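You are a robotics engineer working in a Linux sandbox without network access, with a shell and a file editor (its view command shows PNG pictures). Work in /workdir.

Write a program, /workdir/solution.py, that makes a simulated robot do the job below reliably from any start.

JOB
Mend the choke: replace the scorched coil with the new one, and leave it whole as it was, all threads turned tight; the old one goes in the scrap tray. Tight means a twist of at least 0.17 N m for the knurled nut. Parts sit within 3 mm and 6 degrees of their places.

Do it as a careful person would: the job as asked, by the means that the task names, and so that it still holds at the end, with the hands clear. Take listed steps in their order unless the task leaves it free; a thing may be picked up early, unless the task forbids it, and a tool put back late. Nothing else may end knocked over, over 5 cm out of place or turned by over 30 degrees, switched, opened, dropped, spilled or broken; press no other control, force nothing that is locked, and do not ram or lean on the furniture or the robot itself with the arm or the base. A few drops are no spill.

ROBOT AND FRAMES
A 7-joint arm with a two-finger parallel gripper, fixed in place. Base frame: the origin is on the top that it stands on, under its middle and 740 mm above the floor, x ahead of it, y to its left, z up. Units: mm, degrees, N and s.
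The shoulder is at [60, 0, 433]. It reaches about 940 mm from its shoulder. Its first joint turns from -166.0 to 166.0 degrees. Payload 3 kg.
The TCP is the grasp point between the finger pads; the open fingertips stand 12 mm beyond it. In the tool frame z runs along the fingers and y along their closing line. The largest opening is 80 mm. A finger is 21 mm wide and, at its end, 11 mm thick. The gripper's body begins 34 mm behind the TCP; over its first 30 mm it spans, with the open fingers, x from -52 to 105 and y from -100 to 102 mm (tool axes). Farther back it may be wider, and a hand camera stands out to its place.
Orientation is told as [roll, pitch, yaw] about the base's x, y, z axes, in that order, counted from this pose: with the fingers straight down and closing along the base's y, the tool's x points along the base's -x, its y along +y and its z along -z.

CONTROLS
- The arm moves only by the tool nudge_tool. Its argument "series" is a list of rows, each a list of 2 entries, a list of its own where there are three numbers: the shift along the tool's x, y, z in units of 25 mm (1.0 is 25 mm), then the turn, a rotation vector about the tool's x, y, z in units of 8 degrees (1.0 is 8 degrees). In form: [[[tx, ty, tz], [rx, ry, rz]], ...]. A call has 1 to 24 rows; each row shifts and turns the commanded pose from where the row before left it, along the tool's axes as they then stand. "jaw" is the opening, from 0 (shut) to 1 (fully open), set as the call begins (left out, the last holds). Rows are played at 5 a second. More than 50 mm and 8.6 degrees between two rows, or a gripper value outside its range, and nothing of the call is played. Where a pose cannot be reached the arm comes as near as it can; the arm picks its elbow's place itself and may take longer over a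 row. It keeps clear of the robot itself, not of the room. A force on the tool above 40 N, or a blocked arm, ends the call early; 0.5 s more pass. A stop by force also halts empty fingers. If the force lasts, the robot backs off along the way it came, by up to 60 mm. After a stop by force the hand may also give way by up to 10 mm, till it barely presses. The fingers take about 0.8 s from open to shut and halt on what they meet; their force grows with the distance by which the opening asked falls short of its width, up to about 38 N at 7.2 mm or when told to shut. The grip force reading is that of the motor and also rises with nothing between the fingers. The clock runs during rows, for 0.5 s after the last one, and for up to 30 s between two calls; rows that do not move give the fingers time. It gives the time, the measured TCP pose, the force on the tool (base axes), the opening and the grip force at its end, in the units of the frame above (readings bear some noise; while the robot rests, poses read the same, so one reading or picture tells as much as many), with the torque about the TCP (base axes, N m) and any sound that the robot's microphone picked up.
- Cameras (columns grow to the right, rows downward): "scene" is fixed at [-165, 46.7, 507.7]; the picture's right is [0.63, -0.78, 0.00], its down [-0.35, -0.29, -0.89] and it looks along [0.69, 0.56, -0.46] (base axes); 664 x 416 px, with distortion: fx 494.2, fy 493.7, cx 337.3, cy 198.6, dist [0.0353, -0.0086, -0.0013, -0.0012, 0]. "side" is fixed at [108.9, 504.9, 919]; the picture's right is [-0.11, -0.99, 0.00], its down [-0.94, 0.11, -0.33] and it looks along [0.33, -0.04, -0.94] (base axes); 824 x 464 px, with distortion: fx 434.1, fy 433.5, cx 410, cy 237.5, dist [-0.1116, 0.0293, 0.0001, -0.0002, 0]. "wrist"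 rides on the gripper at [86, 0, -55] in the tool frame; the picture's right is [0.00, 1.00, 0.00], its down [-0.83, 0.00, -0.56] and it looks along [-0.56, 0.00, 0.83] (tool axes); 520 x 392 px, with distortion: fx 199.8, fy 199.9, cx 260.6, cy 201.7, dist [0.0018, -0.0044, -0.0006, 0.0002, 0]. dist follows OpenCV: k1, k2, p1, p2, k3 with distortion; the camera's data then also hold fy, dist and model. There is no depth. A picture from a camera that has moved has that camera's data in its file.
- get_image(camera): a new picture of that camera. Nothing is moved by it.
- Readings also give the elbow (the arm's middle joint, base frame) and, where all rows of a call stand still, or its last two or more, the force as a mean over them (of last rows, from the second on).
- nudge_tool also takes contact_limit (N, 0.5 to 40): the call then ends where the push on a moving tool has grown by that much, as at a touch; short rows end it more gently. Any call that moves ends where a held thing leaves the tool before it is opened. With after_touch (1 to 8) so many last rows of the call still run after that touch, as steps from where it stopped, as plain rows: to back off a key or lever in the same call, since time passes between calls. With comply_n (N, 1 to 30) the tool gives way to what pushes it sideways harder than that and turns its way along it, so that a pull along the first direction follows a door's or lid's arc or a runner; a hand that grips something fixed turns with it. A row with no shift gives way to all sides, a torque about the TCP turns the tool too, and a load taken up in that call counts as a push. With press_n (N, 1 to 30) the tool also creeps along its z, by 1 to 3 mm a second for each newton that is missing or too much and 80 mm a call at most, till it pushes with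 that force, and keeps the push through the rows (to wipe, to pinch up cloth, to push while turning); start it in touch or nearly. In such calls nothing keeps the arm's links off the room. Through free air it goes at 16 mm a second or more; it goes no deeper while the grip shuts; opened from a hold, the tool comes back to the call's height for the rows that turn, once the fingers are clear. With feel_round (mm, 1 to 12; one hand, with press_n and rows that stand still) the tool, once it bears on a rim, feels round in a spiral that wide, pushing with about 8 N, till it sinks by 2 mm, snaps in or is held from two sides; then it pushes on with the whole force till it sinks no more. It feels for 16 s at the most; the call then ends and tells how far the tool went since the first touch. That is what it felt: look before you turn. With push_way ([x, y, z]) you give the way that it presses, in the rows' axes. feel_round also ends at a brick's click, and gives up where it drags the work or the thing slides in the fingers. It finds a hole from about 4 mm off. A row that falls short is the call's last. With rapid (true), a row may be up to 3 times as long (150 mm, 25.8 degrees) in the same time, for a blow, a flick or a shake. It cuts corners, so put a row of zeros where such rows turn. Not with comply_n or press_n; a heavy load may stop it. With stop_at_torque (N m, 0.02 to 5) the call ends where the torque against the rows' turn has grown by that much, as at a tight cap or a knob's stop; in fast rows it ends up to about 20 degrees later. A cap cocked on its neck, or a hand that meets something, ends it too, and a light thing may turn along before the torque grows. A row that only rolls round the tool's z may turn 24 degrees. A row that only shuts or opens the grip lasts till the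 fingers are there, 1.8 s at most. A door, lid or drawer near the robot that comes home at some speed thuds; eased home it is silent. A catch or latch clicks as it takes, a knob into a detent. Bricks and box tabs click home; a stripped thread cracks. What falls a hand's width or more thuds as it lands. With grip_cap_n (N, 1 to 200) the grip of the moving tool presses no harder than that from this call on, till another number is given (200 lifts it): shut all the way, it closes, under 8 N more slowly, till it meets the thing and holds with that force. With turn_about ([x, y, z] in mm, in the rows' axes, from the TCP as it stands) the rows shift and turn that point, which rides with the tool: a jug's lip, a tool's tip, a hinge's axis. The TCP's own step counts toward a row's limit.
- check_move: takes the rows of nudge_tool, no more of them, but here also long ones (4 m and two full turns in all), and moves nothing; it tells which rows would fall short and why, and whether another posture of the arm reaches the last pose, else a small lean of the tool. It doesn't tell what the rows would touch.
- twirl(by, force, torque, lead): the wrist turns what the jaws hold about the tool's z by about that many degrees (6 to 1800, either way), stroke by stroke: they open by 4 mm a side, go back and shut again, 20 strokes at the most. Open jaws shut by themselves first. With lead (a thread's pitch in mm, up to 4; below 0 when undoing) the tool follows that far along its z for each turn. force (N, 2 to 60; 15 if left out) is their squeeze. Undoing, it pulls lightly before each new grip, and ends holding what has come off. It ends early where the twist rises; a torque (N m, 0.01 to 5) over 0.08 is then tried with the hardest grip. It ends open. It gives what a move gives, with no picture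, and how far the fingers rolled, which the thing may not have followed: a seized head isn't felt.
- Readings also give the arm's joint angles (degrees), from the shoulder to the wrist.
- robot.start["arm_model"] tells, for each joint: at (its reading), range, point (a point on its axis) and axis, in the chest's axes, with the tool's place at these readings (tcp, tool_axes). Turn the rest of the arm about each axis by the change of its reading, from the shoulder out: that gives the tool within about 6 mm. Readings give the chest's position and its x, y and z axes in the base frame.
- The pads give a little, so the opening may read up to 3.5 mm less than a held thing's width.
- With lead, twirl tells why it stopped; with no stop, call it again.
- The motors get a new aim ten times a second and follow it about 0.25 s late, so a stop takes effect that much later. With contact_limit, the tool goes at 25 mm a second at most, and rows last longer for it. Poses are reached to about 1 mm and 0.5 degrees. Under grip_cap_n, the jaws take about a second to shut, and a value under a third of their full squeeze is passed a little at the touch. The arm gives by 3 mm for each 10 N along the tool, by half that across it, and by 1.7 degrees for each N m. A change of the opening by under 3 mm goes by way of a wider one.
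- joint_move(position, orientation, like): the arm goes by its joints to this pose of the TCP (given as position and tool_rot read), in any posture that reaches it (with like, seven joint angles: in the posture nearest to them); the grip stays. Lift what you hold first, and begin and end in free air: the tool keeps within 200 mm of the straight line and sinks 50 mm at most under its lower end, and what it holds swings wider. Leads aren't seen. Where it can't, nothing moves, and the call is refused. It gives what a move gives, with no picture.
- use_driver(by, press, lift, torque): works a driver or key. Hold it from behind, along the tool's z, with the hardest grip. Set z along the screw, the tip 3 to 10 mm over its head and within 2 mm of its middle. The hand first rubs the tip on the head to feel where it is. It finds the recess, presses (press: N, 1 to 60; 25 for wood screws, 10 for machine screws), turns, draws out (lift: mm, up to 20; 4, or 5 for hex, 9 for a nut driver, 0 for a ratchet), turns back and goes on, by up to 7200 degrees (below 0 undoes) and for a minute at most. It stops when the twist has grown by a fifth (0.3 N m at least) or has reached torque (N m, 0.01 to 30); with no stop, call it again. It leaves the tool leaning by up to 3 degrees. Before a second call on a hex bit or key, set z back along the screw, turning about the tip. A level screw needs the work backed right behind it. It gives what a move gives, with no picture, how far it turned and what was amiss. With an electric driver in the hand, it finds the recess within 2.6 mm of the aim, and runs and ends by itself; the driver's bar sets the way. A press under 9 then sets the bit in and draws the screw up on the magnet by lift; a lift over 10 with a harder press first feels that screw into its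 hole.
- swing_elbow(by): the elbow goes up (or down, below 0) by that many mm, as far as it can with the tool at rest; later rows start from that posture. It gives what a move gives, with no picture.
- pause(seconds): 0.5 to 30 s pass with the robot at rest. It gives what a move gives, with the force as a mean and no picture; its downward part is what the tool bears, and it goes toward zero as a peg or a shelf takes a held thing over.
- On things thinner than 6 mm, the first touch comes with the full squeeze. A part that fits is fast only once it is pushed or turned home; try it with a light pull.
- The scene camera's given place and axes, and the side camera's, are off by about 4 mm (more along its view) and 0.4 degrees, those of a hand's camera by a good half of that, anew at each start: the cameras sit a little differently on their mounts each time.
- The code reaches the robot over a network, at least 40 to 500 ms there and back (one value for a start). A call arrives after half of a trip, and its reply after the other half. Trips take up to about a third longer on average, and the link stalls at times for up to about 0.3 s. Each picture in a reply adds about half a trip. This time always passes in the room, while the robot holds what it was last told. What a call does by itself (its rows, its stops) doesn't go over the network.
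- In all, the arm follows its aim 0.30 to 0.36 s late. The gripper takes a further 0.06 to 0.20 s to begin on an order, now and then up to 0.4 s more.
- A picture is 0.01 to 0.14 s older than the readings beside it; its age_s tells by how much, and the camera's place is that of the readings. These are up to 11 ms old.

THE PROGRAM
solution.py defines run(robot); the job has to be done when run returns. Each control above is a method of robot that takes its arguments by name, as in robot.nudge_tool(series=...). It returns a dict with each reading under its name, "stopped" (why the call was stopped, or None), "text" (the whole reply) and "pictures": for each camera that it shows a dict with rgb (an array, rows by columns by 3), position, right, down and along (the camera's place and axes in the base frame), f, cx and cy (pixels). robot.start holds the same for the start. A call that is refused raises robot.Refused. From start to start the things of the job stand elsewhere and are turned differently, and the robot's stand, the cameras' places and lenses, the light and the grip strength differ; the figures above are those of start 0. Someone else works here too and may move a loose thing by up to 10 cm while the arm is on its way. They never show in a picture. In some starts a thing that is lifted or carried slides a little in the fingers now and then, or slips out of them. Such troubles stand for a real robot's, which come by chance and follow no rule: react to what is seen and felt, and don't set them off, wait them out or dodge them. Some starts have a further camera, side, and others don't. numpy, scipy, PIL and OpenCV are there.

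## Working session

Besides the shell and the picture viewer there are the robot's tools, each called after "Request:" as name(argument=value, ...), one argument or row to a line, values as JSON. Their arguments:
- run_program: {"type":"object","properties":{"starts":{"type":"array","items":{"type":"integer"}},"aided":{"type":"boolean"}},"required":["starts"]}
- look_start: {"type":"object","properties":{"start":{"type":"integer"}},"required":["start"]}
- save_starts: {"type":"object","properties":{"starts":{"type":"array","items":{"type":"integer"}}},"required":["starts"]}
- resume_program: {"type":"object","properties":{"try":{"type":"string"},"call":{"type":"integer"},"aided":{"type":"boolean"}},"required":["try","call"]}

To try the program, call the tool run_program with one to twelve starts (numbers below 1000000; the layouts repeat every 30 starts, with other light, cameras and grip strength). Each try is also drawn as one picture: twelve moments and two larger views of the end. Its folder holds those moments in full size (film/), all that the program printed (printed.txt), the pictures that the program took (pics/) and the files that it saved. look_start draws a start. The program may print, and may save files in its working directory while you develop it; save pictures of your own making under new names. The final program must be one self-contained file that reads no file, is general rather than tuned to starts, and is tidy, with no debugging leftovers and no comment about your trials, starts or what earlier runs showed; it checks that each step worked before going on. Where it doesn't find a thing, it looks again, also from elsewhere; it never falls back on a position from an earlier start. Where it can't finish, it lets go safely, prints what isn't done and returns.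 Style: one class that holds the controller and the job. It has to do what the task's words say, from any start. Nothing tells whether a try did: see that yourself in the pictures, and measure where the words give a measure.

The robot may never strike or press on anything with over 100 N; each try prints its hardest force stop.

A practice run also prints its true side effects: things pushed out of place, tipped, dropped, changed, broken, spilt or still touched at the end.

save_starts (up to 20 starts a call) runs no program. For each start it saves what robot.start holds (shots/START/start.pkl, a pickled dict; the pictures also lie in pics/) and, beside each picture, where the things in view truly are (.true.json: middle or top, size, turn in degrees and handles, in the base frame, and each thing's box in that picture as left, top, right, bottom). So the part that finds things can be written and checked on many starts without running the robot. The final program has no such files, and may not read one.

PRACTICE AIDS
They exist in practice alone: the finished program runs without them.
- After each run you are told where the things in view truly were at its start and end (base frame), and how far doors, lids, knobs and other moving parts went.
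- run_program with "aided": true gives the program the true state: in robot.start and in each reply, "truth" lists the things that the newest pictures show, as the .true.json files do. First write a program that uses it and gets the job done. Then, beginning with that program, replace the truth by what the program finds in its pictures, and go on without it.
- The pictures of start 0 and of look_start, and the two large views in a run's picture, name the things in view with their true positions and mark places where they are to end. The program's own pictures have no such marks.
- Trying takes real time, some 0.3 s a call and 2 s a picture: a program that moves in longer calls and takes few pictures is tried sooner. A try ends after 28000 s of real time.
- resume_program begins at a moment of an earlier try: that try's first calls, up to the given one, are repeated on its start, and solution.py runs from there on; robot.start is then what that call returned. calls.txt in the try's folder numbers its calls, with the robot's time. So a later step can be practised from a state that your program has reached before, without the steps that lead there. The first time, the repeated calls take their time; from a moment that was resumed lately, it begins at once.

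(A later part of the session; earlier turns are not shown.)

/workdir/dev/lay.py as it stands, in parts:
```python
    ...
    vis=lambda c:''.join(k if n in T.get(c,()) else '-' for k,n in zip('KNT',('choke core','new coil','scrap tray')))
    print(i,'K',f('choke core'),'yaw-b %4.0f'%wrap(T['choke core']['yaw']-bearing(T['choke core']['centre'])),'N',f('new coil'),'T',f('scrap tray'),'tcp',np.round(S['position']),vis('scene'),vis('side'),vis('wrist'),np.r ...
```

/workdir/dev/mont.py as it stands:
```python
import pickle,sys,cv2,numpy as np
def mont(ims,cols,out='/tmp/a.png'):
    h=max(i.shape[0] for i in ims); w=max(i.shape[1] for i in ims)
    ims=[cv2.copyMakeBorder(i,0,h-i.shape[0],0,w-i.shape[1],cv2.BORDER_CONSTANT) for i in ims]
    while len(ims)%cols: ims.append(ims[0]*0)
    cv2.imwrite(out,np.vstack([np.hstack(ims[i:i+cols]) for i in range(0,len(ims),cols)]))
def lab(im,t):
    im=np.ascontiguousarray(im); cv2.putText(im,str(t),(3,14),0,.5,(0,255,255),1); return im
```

View /tmp/a.png

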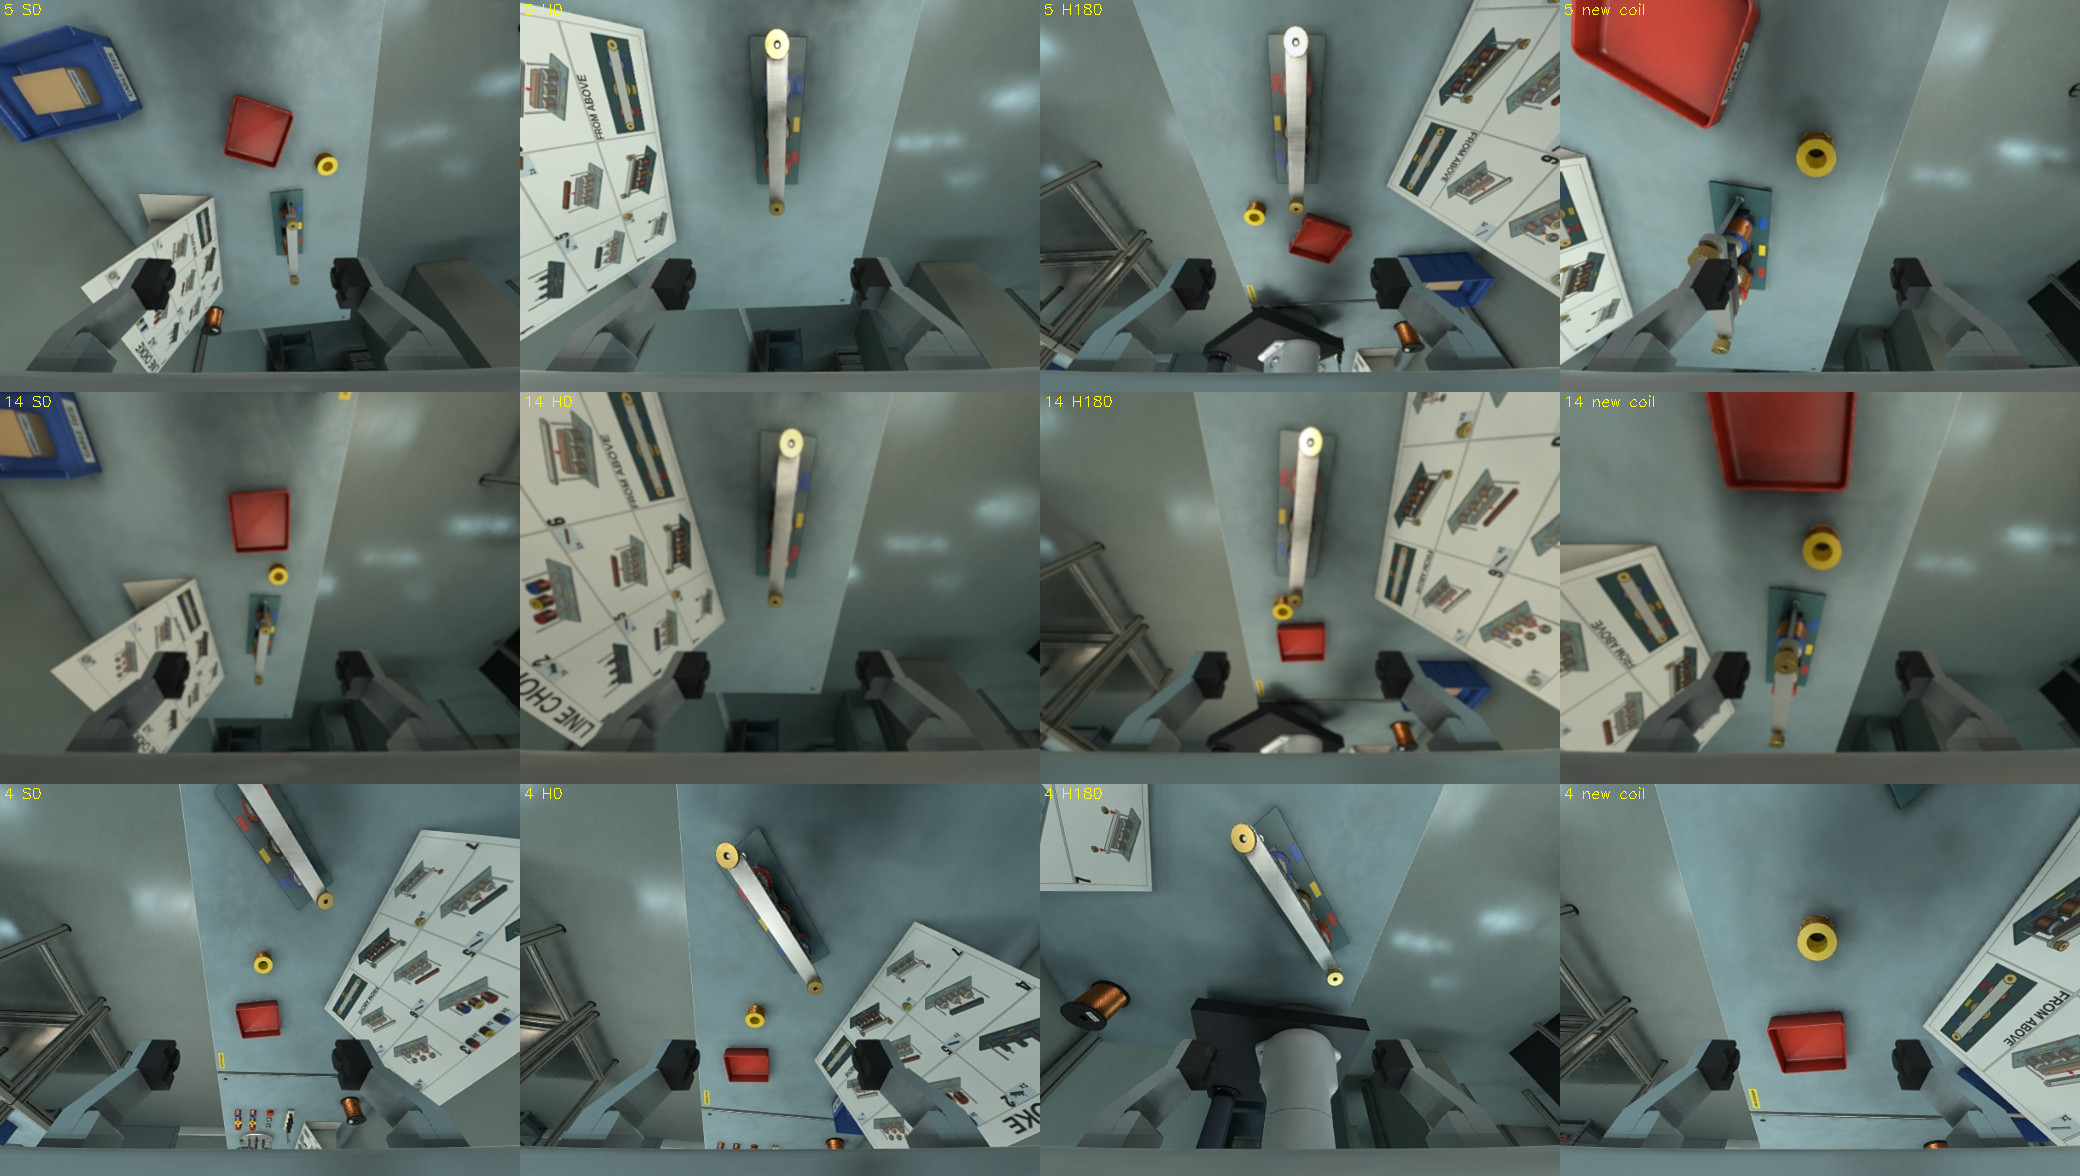

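```bash
cd /workdir; cat > dev/p1_geom.py <<'E'
"""Mend the line choke: take it apart, swap the scorched coil for the new one, build it up again.

Lengths are in mm, angles in degrees, forces in N and twists in N m.  A pose is a 4 x 4 matrix
from a thing's own frame (origin in the middle of its foot, x along it, z up) to the base frame.
"""
from types import SimpleNamespace as Record

import cv2
import numpy as np
from scipy.spatial.transform import Rotation

# ------------------------------------------------------------------------------------ geometry

UP = np.array([0.0, 0.0, 1.0])


def wrap(angle, period=360):
    return (angle + period / 2) % period - period / 2


def ray(angle):
    angle = np.radians(angle)
    return np.stack([np.cos(angle), np.sin(angle), np.zeros_like(angle)], axis=-1)


def at_height(point, height):
    return np.array([point[0], point[1], height], float)


def apart(a, b):
    return float(np.hypot(a[0] - b[0], a[1] - b[1]))


def turn(vector):
    return Rotation.from_rotvec(vector, degrees=True).as_matrix()


def turn_between(axes, other):
    return Rotation.from_matrix(axes.T @ other).as_rotvec(degrees=True)


def frame(position, axes=np.eye(3)):
    pose = np.eye(4)
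    pose[:3, :3], pose[:3, 3] = axes, position
    return pose


def upright(position, yaw=0.0):
    return frame(position, turn(UP * yaw))


def nudged(pose, step):
    return pose @ frame(step[:3], turn(step[3:]))


def apply(pose, points):
    return np.asarray(points, float) @ pose[:3, :3].T + pose[:3, 3]


def spot(pose):
    return pose[:3, 3].copy()


def heading(pose):
    return float(np.degrees(np.arctan2(pose[1, 0], pose[0, 0])))


def inverse(pose):
    return frame(-pose[:3, :3].T @ pose[:3, 3], pose[:3, :3].T)


# -------------------------------------------------------------------------------------- shapes

def line(start, end, spacing=3.0):
    """Samples along an edge, each a point followed by the edge's direction."""
    start, end = np.array(start, float), np.array(end, float)
    length = np.linalg.norm(end - start)
    count = max(1, round(length / spacing))
    points = start + np.outer((np.arange(count) + 0.5) / count, end - start)
    return np.hstack([points, np.tile((end - start) / length, (count, 1))])


def circle(diameter, x, z):
    angles = np.linspace(0, 360, 4 * max(4, round(diameter / 3)), endpoint=False)
    return np.hstack([ray(angles) * diameter / 2 + [x, 0, z], ray(angles + 90)])


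def loop(outline, z):
    return np.vstack([line([*a, z], [*b, z]) for a, b in zip(outline, np.roll(outline, -1, 0))])


def rectangle(length, width, corner=0.0):
    """An outline, anticlockwise, with its corners cut off or not."""
    x, y = length / 2, width / 2
    half = [[x, corner - y], [x, y - corner], [x - corner, y], [corner - x, y]]
    half = np.array(half if corner else half[:2])
    return np.vstack([half, -half])


def prism(outline, low, high, edges, round_about=None):
    """A convex solid: the planes that bound it, for hiding things, and its edges."""
    sides = np.roll(outline, -1, 0) - outline
    normals = np.c_[sides[:, 1], -sides[:, 0]] / np.linalg.norm(sides, axis=1)[:, None]
    planes = np.c_[normals, np.zeros(len(normals)), (normals * outline).sum(1)]
    planes = np.vstack([planes, [0, 0, 1, high], [0, 0, -1, -low]])
    return Record(planes=planes, edges=np.vstack(edges), low=low, high=high, round=round_about)


def block(length, width, low, high, corner=0.0, holes=(0, 0), rim=0):
    outline = rectangle(length, width, corner)
    edges = [loop(outline, high), loop(outline, low)]
    offset, diameter = holes
    if diameter:
        edges += [circle(diameter, x, high) for x in (-offset, offset)]
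    if rim:
        edges.append(loop(rectangle(length - 2 * rim, width - 2 * rim, corner), high))
    return prism(outline, low, high, edges)


def drum(diameter, low, high, x=0.0, bore=0.0):
    outline = ray(np.arange(0, 360, 22.5))[:, :2] * diameter / 2 + [x, 0]
    edges = [circle(diameter, x, high), circle(diameter, x, low)]
    if bore:
        edges.append(circle(bore, x, high))
    return prism(outline, low, high, edges, (x, diameter / 2))


def flanks(solid, eye):
    """The two upright lines that bound a round solid as seen from the eye."""
    x, radius = solid.round
    distance = apart(eye, (x, 0))
    if distance < radius * 1.2:
        return []
    facing = np.degrees(np.arctan2(eye[1], eye[0] - x))
    spread = np.degrees(np.arccos(radius / distance))
    feet = ray(facing + np.array([-spread, spread])) * radius + [x, 0, 0]
    return [line(foot + UP * solid.low, foot + UP * solid.high) for foot in feet]


def hidden(points, eye, body):
    """Which points have a solid of the body between them and the eye, all in the body's frame."""
    result = np.zeros(len(points), bool)
    for pose, solid in body:
        normals = solid.planes[:, :3] @ pose[:3, :3].T
        room = solid.planes[:, 3] - 0.4 - (points - pose[:3, 3]) @ normals.T
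        rate = (eye - points) @ normals.T
        reach = room / np.where(np.abs(rate) < 1e-9, 1e-9, rate)
        enter = np.where(rate < 0, reach, 0).max(1)
        leave = np.where(rate >= 0, reach, 1).min(1)
        result |= enter < leave
    return result


def outline_from(body, eye, others=()):
    """The edge samples of a body, a list of (pose, solid), that the eye can see."""
    samples = []
    for pose, solid in body:
        own = [solid.edges] + (flanks(solid, apply(inverse(pose), eye)) if solid.round else [])
        own = np.vstack(own)
        samples.append(np.hstack([apply(pose, own[:, :3]), own[:, 3:] @ pose[:3, :3].T]))
    samples = np.vstack(samples)
    return samples[~hidden(samples[:, :3], eye, [*body, *others])]


def placed(solids, pose=np.eye(4)):
    return [(pose, solid) for solid in solids]


# ------------------------------------------------------------------------------------ pictures

def view_of(picture):
    axes = np.array([picture["right"], picture["down"], picture["along"]], float).T
    rgb = np.asarray(picture["rgb"], np.float32)
    return Record(
        camera=frame(picture["position"], Rotation.from_matrix(axes).as_matrix()),
        image=cv2.GaussianBlur(rgb, (0, 0), 0.6),
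        clear=cv2.erode(np.ones(rgb.shape[:2], np.uint8), np.ones((7, 7), np.uint8),
                        borderValue=0),
        focal=np.array([picture["f"], picture.get("fy", picture["f"])]),
        centre=np.array([picture["cx"], picture["cy"]]),
        dist=list(picture.get("dist", [0, 0, 0, 0])),
    )


def pixels(view, local):
    """Pixels of points in the camera's frame; those behind or far beside it fall outside."""
    depth = np.maximum(local[..., 2], 1e-3)
    x, y = np.clip(local[..., 0] / depth, -1.9, 1.9), np.clip(local[..., 1] / depth, -1.9, 1.9)
    k1, k2, p1, p2 = view.dist[:4]
    square = x * x + y * y
    gain = np.maximum(1 + k1 * square + k2 * square * square, 0.8)
    bent = np.stack([x * gain + 2 * p1 * x * y + p2 * (square + 2 * x * x),
                     y * gain + 2 * p2 * x * y + p1 * (square + 2 * y * y)], axis=-1)
    return np.where(local[..., 2:] > 1, bent * view.focal + view.centre, -99.0)


def project(view, points):
    return pixels(view, apply(inverse(view.camera), points))


def sample(image, where, blend=cv2.INTER_LINEAR, border=cv2.BORDER_REPLICATE):
    grid = np.asarray(where, np.float32).reshape(len(where), -1, 2)
    values = cv2.remap(image, grid, None, blend, borderMode=border)
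    return values.reshape(where.shape[:-1] + image.shape[2:])


def in_sight(view, where):
    return sample(view.clear, where, cv2.INTER_NEAREST, cv2.BORDER_CONSTANT) > 0


def mask_hand(view, tool, opening):
    """Blank the fingers and the gripper's body in a picture of the wrist camera."""
    gap = opening / 2
    slabs = [((-12, 12), (gap - 1, gap + 15), (-12, 13)), ((-13, 13), (gap, gap + 31), (-36, -10))]
    for xs, ys, zs in slabs:
        for side in (-1, 1):
            corners = apply(tool, [(x, side * y, z) for x in xs for y in ys for z in zs])
            hull = cv2.convexHull(project(view, corners).round().astype(np.int32))
            cv2.fillConvexPoly(view.clear, hull, 0)
    view.clear[int(project(view, apply(tool, [(0, 0, -31)]))[0, 1]):] = 0


def nearest_edges(view, where, across, span):
    """How far across each expected edge the best real one lies (pixels), and how plain it is."""
    steps = np.arange(-span - 1, span + 1.01, 0.5)
    along = across[:, ::-1] * [1, -1]
    track = where[:, None] + steps[:, None] * across[:, None]
    profile = sum(sample(view.image, track + shift * along[:, None], cv2.INTER_CUBIC)
                  for shift in (-1, 0, 1)) / 3
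    slope = np.linalg.norm(profile[:, 2:] - profile[:, :-2], axis=2)
    before, middle, after = slope[:, :-2], slope[:, 1:-1], slope[:, 2:]
    contrast = middle / (profile[:, 2:-2].mean(2) + 25)
    plain = np.where((middle >= before) & (middle > after), contrast ** 2 / (contrast ** 2 + 0.004), 0)
    best = (plain * np.exp(-0.5 * (steps[2:-2] / (0.7 * span)) ** 2)).argmax(1)
    rows = np.arange(len(where))
    before, middle, after = before[rows, best], middle[rows, best], after[rows, best]
    between = 0.5 * (after - before) / np.maximum(2 * middle - before - after, 1e-6)
    return steps[2:-2][best] + 0.5 * np.clip(between, -0.5, 0.5), plain[rows, best]


def edge_terms(view, body, pose, others, span):
    """For each edge sample in sight: its miss, its weight, and how a step of the body (six
    numbers) or of the camera (six more) would move it."""
    local = inverse(view.camera) @ pose
    samples = outline_from(body, spot(inverse(local)), [(inverse(pose) @ p, s) for p, s in others])
    points, directions = samples[:, :3], samples[:, 3:]
    seen = apply(local, points)
    where = pixels(view, seen)
    along = pixels(view, apply(local, points + 0.1 * directions)) - where
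    length = np.linalg.norm(along, axis=1)
    keep = length > 1e-3
    if keep.any():
        keep &= in_sight(view, where)
    if not keep.any():
        return np.zeros((0, 14))
    points, seen, where = points[keep], seen[keep], where[keep]
    across = along[keep, ::-1] * [1, -1] / length[keep, None]
    miss, plain = nearest_edges(view, where, across, span)
    pull = np.stack([((pixels(view, seen + 0.01 * axis) - where) * across).sum(1) / 0.01
                     for axis in np.eye(3)], axis=1)
    own = pull @ local[:3, :3]
    return np.c_[miss, plain, own, np.radians(np.cross(points, own)),
                 -pull, -np.radians(np.cross(seen, pull))]


def fit(views, body, pose, slack, others=(), mount_slack=(0,) * 6, spans=(6, 4, 3, 2, 1.5, 1.5)):
    """Lay a body's edges on those in the pictures.  slack says how far each of the six parts of
    its pose may give, mount_slack the same for the camera's seat.  The score is the share of
    the edges in sight that were found where they belong."""
    scale = np.array([*slack, *mount_slack], float)
    total, step = np.zeros(12), np.zeros(12)
    for span in spans:
        shifted = [Record(**{**vars(v), "camera": nudged(v.camera, total[6:])}) for v in views]
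        terms = np.vstack([edge_terms(v, body, nudged(pose, total[:6]), others, span)
                           for v in shifted])
        if len(terms) < 12:
            return Record(pose=pose, mount=np.zeros(6), score=0.0, count=0)
        miss, plain, effect = terms[:, 0], terms[:, 1], terms[:, 2:] * scale
        step = np.zeros(12)
        for _ in range(5):
            left = miss - effect @ step
            weight = plain / (1 + (left / (0.3 * span)) ** 2) ** 2
            normal = effect.T @ (effect * weight[:, None]) + np.eye(12)
            step = np.linalg.solve(normal, effect.T @ (weight * miss) - total / (scale + 1e-9))
        total += step * scale
    score = float(np.mean(plain * np.exp(-0.5 * (left / 0.6) ** 2)))
    return Record(pose=nudged(pose, total[:6]), mount=total[6:], score=score, count=len(terms))


def plan_grid(centre, reach, cell):
    """Points of the table's plane round a centre; rows run along y and columns along x."""
    steps = np.arange(-round(reach / cell), round(reach / cell) + 1) * cell
    x, y = np.meshgrid(centre[0] + steps, centre[1] + steps)
    return np.stack([x, y, np.zeros_like(x)], axis=-1)


def edge_maps(views, grid):
    """For eight directions, how plainly the pictures show such an edge at each grid point."""
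    maps = np.zeros((8,) + grid.shape[:2], np.float32)
    looks = np.zeros(grid.shape[:2], np.float32)
    for view in views:
        where = project(view, grid)
        flat, seen = sample(view.image, where), in_sight(view, where)
        level = cv2.blur(flat.mean(2), (3, 3)) + 25
        dx, dy = (cv2.Sobel(flat, cv2.CV_32F, *order, scale=1 / 8) / level[..., None]
                  for order in ((1, 0), (0, 1)))
        xx, xy, yy = (dx * dx).sum(2), (dx * dy).sum(2), (dy * dy).sum(2)
        for index, (c, s, _) in enumerate(ray(np.arange(8) * 22.5 + 90)):
            share = (c * c * xx + 2 * c * s * xy + s * s * yy) / (xx + yy + 0.002)
            maps[index] += cv2.GaussianBlur(share ** 3, (0, 0), 0.7) * seen
        looks += seen
    return maps / (looks + 0.3)


def candidates(views, body, centre, reach, cell, yaws, count):
    """The poses on the table, within reach of a centre, where the body's top edges show best."""
    samples = outline_from(body, UP * 1e5)
    samples = samples[np.abs(samples[:, 5]) < 0.1]
    heights = samples[:, 2].round()
    levels = [z for z in set(heights) if np.mean(heights == z) > 0.12]
    samples = samples[np.isin(heights, levels)]
    samples = samples[::max(1, len(samples) // 120)]
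    rim = int(np.linalg.norm(samples[:, :2], axis=1).max() / cell) + 2
    grid = plan_grid(centre, reach + rim * cell, cell)
    maps = {z: edge_maps(views, grid + UP * z) for z in levels}
    size = len(grid) - 2 * rim
    best, best_yaw = np.zeros((size, size), np.float32), np.zeros((size, size))
    for yaw in yaws:
        shifts = (samples[:, :3] @ turn(UP * yaw).T / cell).round().astype(int) + rim
        ways = np.degrees(np.arctan2(samples[:, 4], samples[:, 3])) + yaw
        score = np.zeros_like(best)
        for (x, y, _), way, z in zip(shifts, ways, samples[:, 2].round()):
            score += maps[z][round(way / 22.5) % 8, y:y + size, x:x + size]
        best_yaw[score > best] = yaw
        best = np.maximum(best, score)
    poses = []
    for _ in range(count):
        y, x = np.unravel_index(best.argmax(), best.shape)
        poses.append(upright(grid[y + rim, x + rim], best_yaw[y, x]))
        cv2.circle(best, (int(x), int(y)), int(12 / cell), -1, -1)
    return poses


def colour_at(views, points):
    """The middling colour of these points, over the pictures that show them."""
    colours = [sample(v.image, where)[in_sight(v, where)]
               for v in views for where in [project(v, points)]]
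    colours = np.vstack(colours)
    return np.median(colours, axis=0) if len(colours) else np.zeros(3)
E
cat > dev/vt.py <<'E'
import sys,time,pickle; sys.path.insert(0,'/workdir/dev')
from mont import mont,lab
exec(open('/workdir/dev/p1_geom.py').read())
np.set_printoptions(suppress=True,precision=2,linewidth=200)
DOWN=np.diag([-1.,1,-1])
def toolpose(e): return frame(e['position'],Rotation.from_euler('xyz',e['tool_rot'],degrees=True).as_matrix()@DOWN)
def load(f):
    L=pickle.load(open(f'/workdir/runs/{f}/log.pkl','rb')); V=[]; mount=None
    for e in L:
        if 'wrist' not in e['pictures']: continue
        v=view_of(e['pictures']['wrist']); v.tool=toolpose(e); v.given=v.camera
        if mount is None: mount=inverse(v.tool)@v.camera
        v.camera=v.tool@mount; mask_hand(v,v.tool,e['opening']); v.tag=e['tag']; v.e=e
        v.T={t['name']:t for t in e['truth'] if 'centre' in t}; V.append(v)
    return L,V
def tpose(t): return upright([*t['centre'][:2],t['foot_top_z'][0]],t['yaw'])
def draw(v,body,pose,k=2,others=()):
    im=cv2.resize(v.image[...,::-1].clip(0,255).astype(np.uint8),None,fx=k,fy=k,interpolation=cv2.INTER_CUBIC)
    s=outline_from(body,apply(inverse(pose),spot(v.camera)),others); uv=project(v,apply(pose,s[:,:3]))
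    for p,ok in zip(((uv+.5)*k-.5).round().astype(int),in_sight(v,uv)):
        if 0<=p[0]<im.shape[1] and 0<=p[1]<im.shape[0]: im[p[1]:p[1]+1+k//4,p[0]:p[0]+1+k//4]=(255,0,255) if ok else (255,255,0)
    return im
E
cat > /tmp/t1.py <<'E'
exec(open('/workdir/dev/vt.py').read())
core=placed([block(240,84,0,5),block(150,26,5,22)]+[drum(6,5,113,x) for x in (-102,102)]+[drum(44,22,56,x) for x in (-60,0,60)]+[drum(34,56,67,x) for x in (-60,0,60)]
 +[block(150,26,67,81),block(150,22,81,91),block(226,24,91,101,corner=4)]+[drum(24.6,109,121,x,7) for x in (-102,102)])
L,V=load('011_start16')
W=[v for v in V if v.tag[0]=='L']
t=time.time(); F=fit(W,core,tpose(V[0].T['choke core']),(5,5,0,0,0,3),mount_slack=(2,2,2,.3,.3,.3)); print(time.time()-t,F.mount,F.score,F.count,spot(F.pose),heading(F.pose))
ims=[]
for v in W[:4]:
    v.camera=nudged(v.camera,F.mount); im=draw(v,core,F.pose); c,_=cv2.findContours(cv2.resize(v.clear,None,fx=2,fy=2),1,1); cv2.drawContours(im,c,-1,(0,255,0),1); ims.append(im)
mont(ims,2)
E
python3 /tmp/t1.py
```

```text
0.59840989112854 [-0.72  0.03 -4.05  0.16  0.08  0.1 ] 0.6026463174539805 3680 [644.31 508.15   0.  ] -124.33049553223198
```

View /tmp/a.png

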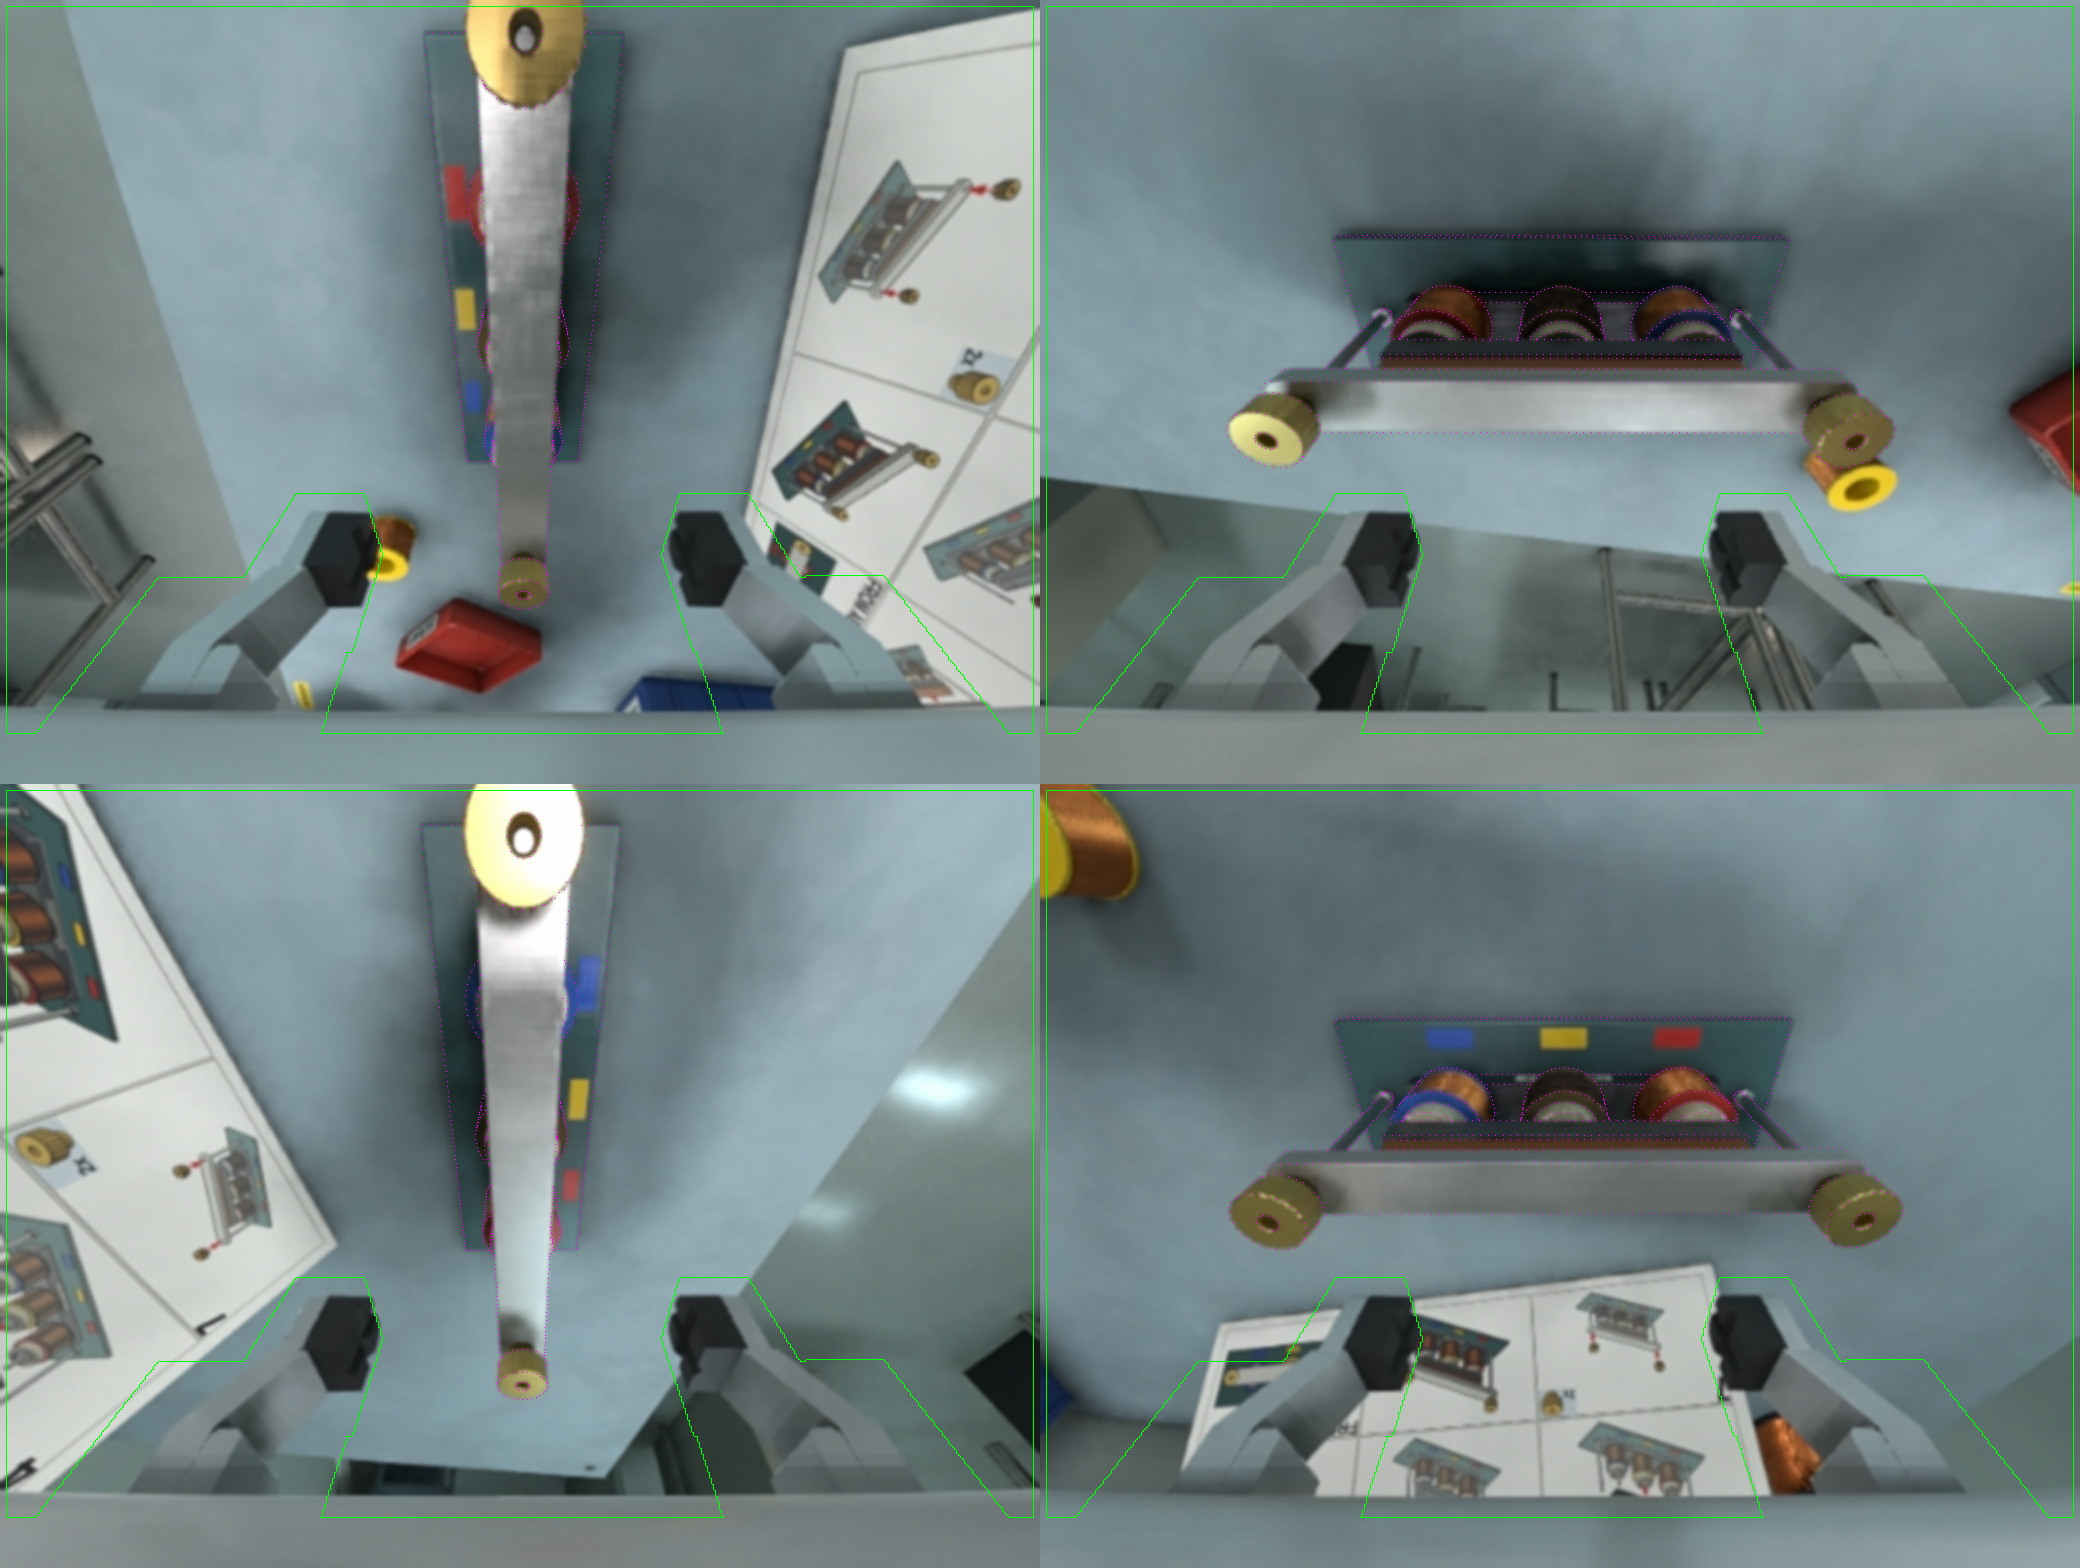

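```bash
cd /workdir; cat > /tmp/t2.py <<'E'
exec(open('/workdir/dev/vt.py').read())
L,V=load('007_start7')
print([(i,v.tag) for i,v in enumerate(V)])
L8,V8=load('008_start7')
print([(i,v.tag) for i,v in enumerate(V8)])
def crop(v,P,r,k):
    u=project(v,np.array([P],float))[0]; im=cv2.getRectSubPix(v.image,(2*r,2*r),tuple(u)); return cv2.resize(im[...,::-1].clip(0,255).astype(np.uint8),None,fx=k,fy=k,interpolation=cv2.INTER_CUBIC)
ims=[lab(cv2.resize(V[i].image[...,::-1].astype(np.uint8),None,fx=1.25,fy=1.25),f'{i} {V[i].tag}') for i in (4,8,13,18,25,30,36,37,38)]
mont(ims,3)
E
python3 /tmp/t2.py
```

```text
[(0, 'nutfree'), (1, 'nutheld'), (2, 'nutparked'), (3, 'nutfree'), (4, 'nutheld'), (5, 'nutparked'), (6, 'before clamp bar'), (7, 'before clamp bar'), (8, 'grip clamp bar'), (9, 'lifted clamp bar'), (10, 'held clamp bar'), (11, 'parked clamp bar'), (12, 'before insulating bar'), (13, 'before insulating bar'), (14, 'grip insulating bar'), (15, 'lifted insulating bar'), (16, 'held insulating bar'), (17, 'parked insulating bar'), (18, 'before iron yoke'), (19, 'before iron yoke'), (20, 'grip iron yoke'), (21, 'lifted iron yoke'), (22, 'held iron yoke'), (23, 'parked iron yoke'), (24, 'before spacer ring'), (25, 'before spacer ring'), (26, 'grip spacer ring'), (27, 'lifted spacer ring'), (28, 'held spacer ring'), (29, 'parked spacer ring'), (30, 'before scorched coil'), (31, 'before scorched coil'), (32, 'grip scorched coil'), (33, 'lifted scorched coil'), (34, 'held scorched coil'), (35, 'parked scorched coil'), (36, 'bare'), (37, 'bare'), (38, 'bare')]
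[(0, 'find new coil'), (1, 'find new coil'), (2, 'set new coil'), (3, 'placed new coil'), (4, 'find spacer ring'), (5, 'find spacer ring'), (6, 'set spacer ring'), (7, 'placed spacer ring'), (8, 'find iron yoke'), (9, 'find iron yoke'), (10, 'set iron yoke'), (11, 'placed iron yoke'), (12, 'find insulating bar'), (13, 'find insulating bar'), (14, 'set insulating bar'), (15, 'placed insulating bar'), (16, 'find clamp bar'), (17, 'find clamp bar'), (18, 'set clamp bar'), (19, 'placed clamp bar'), (20, 'find knurled nut'), (21, 'find knurled nut'), (22, 'nut set'), (23, 'nut tight'), (24, 'nut done'), (25, 'find knurled nut'), (26, 'find knurled nut'), (27, 'nut set'), (28, 'nut tight'), (29, 'nut done')]
```

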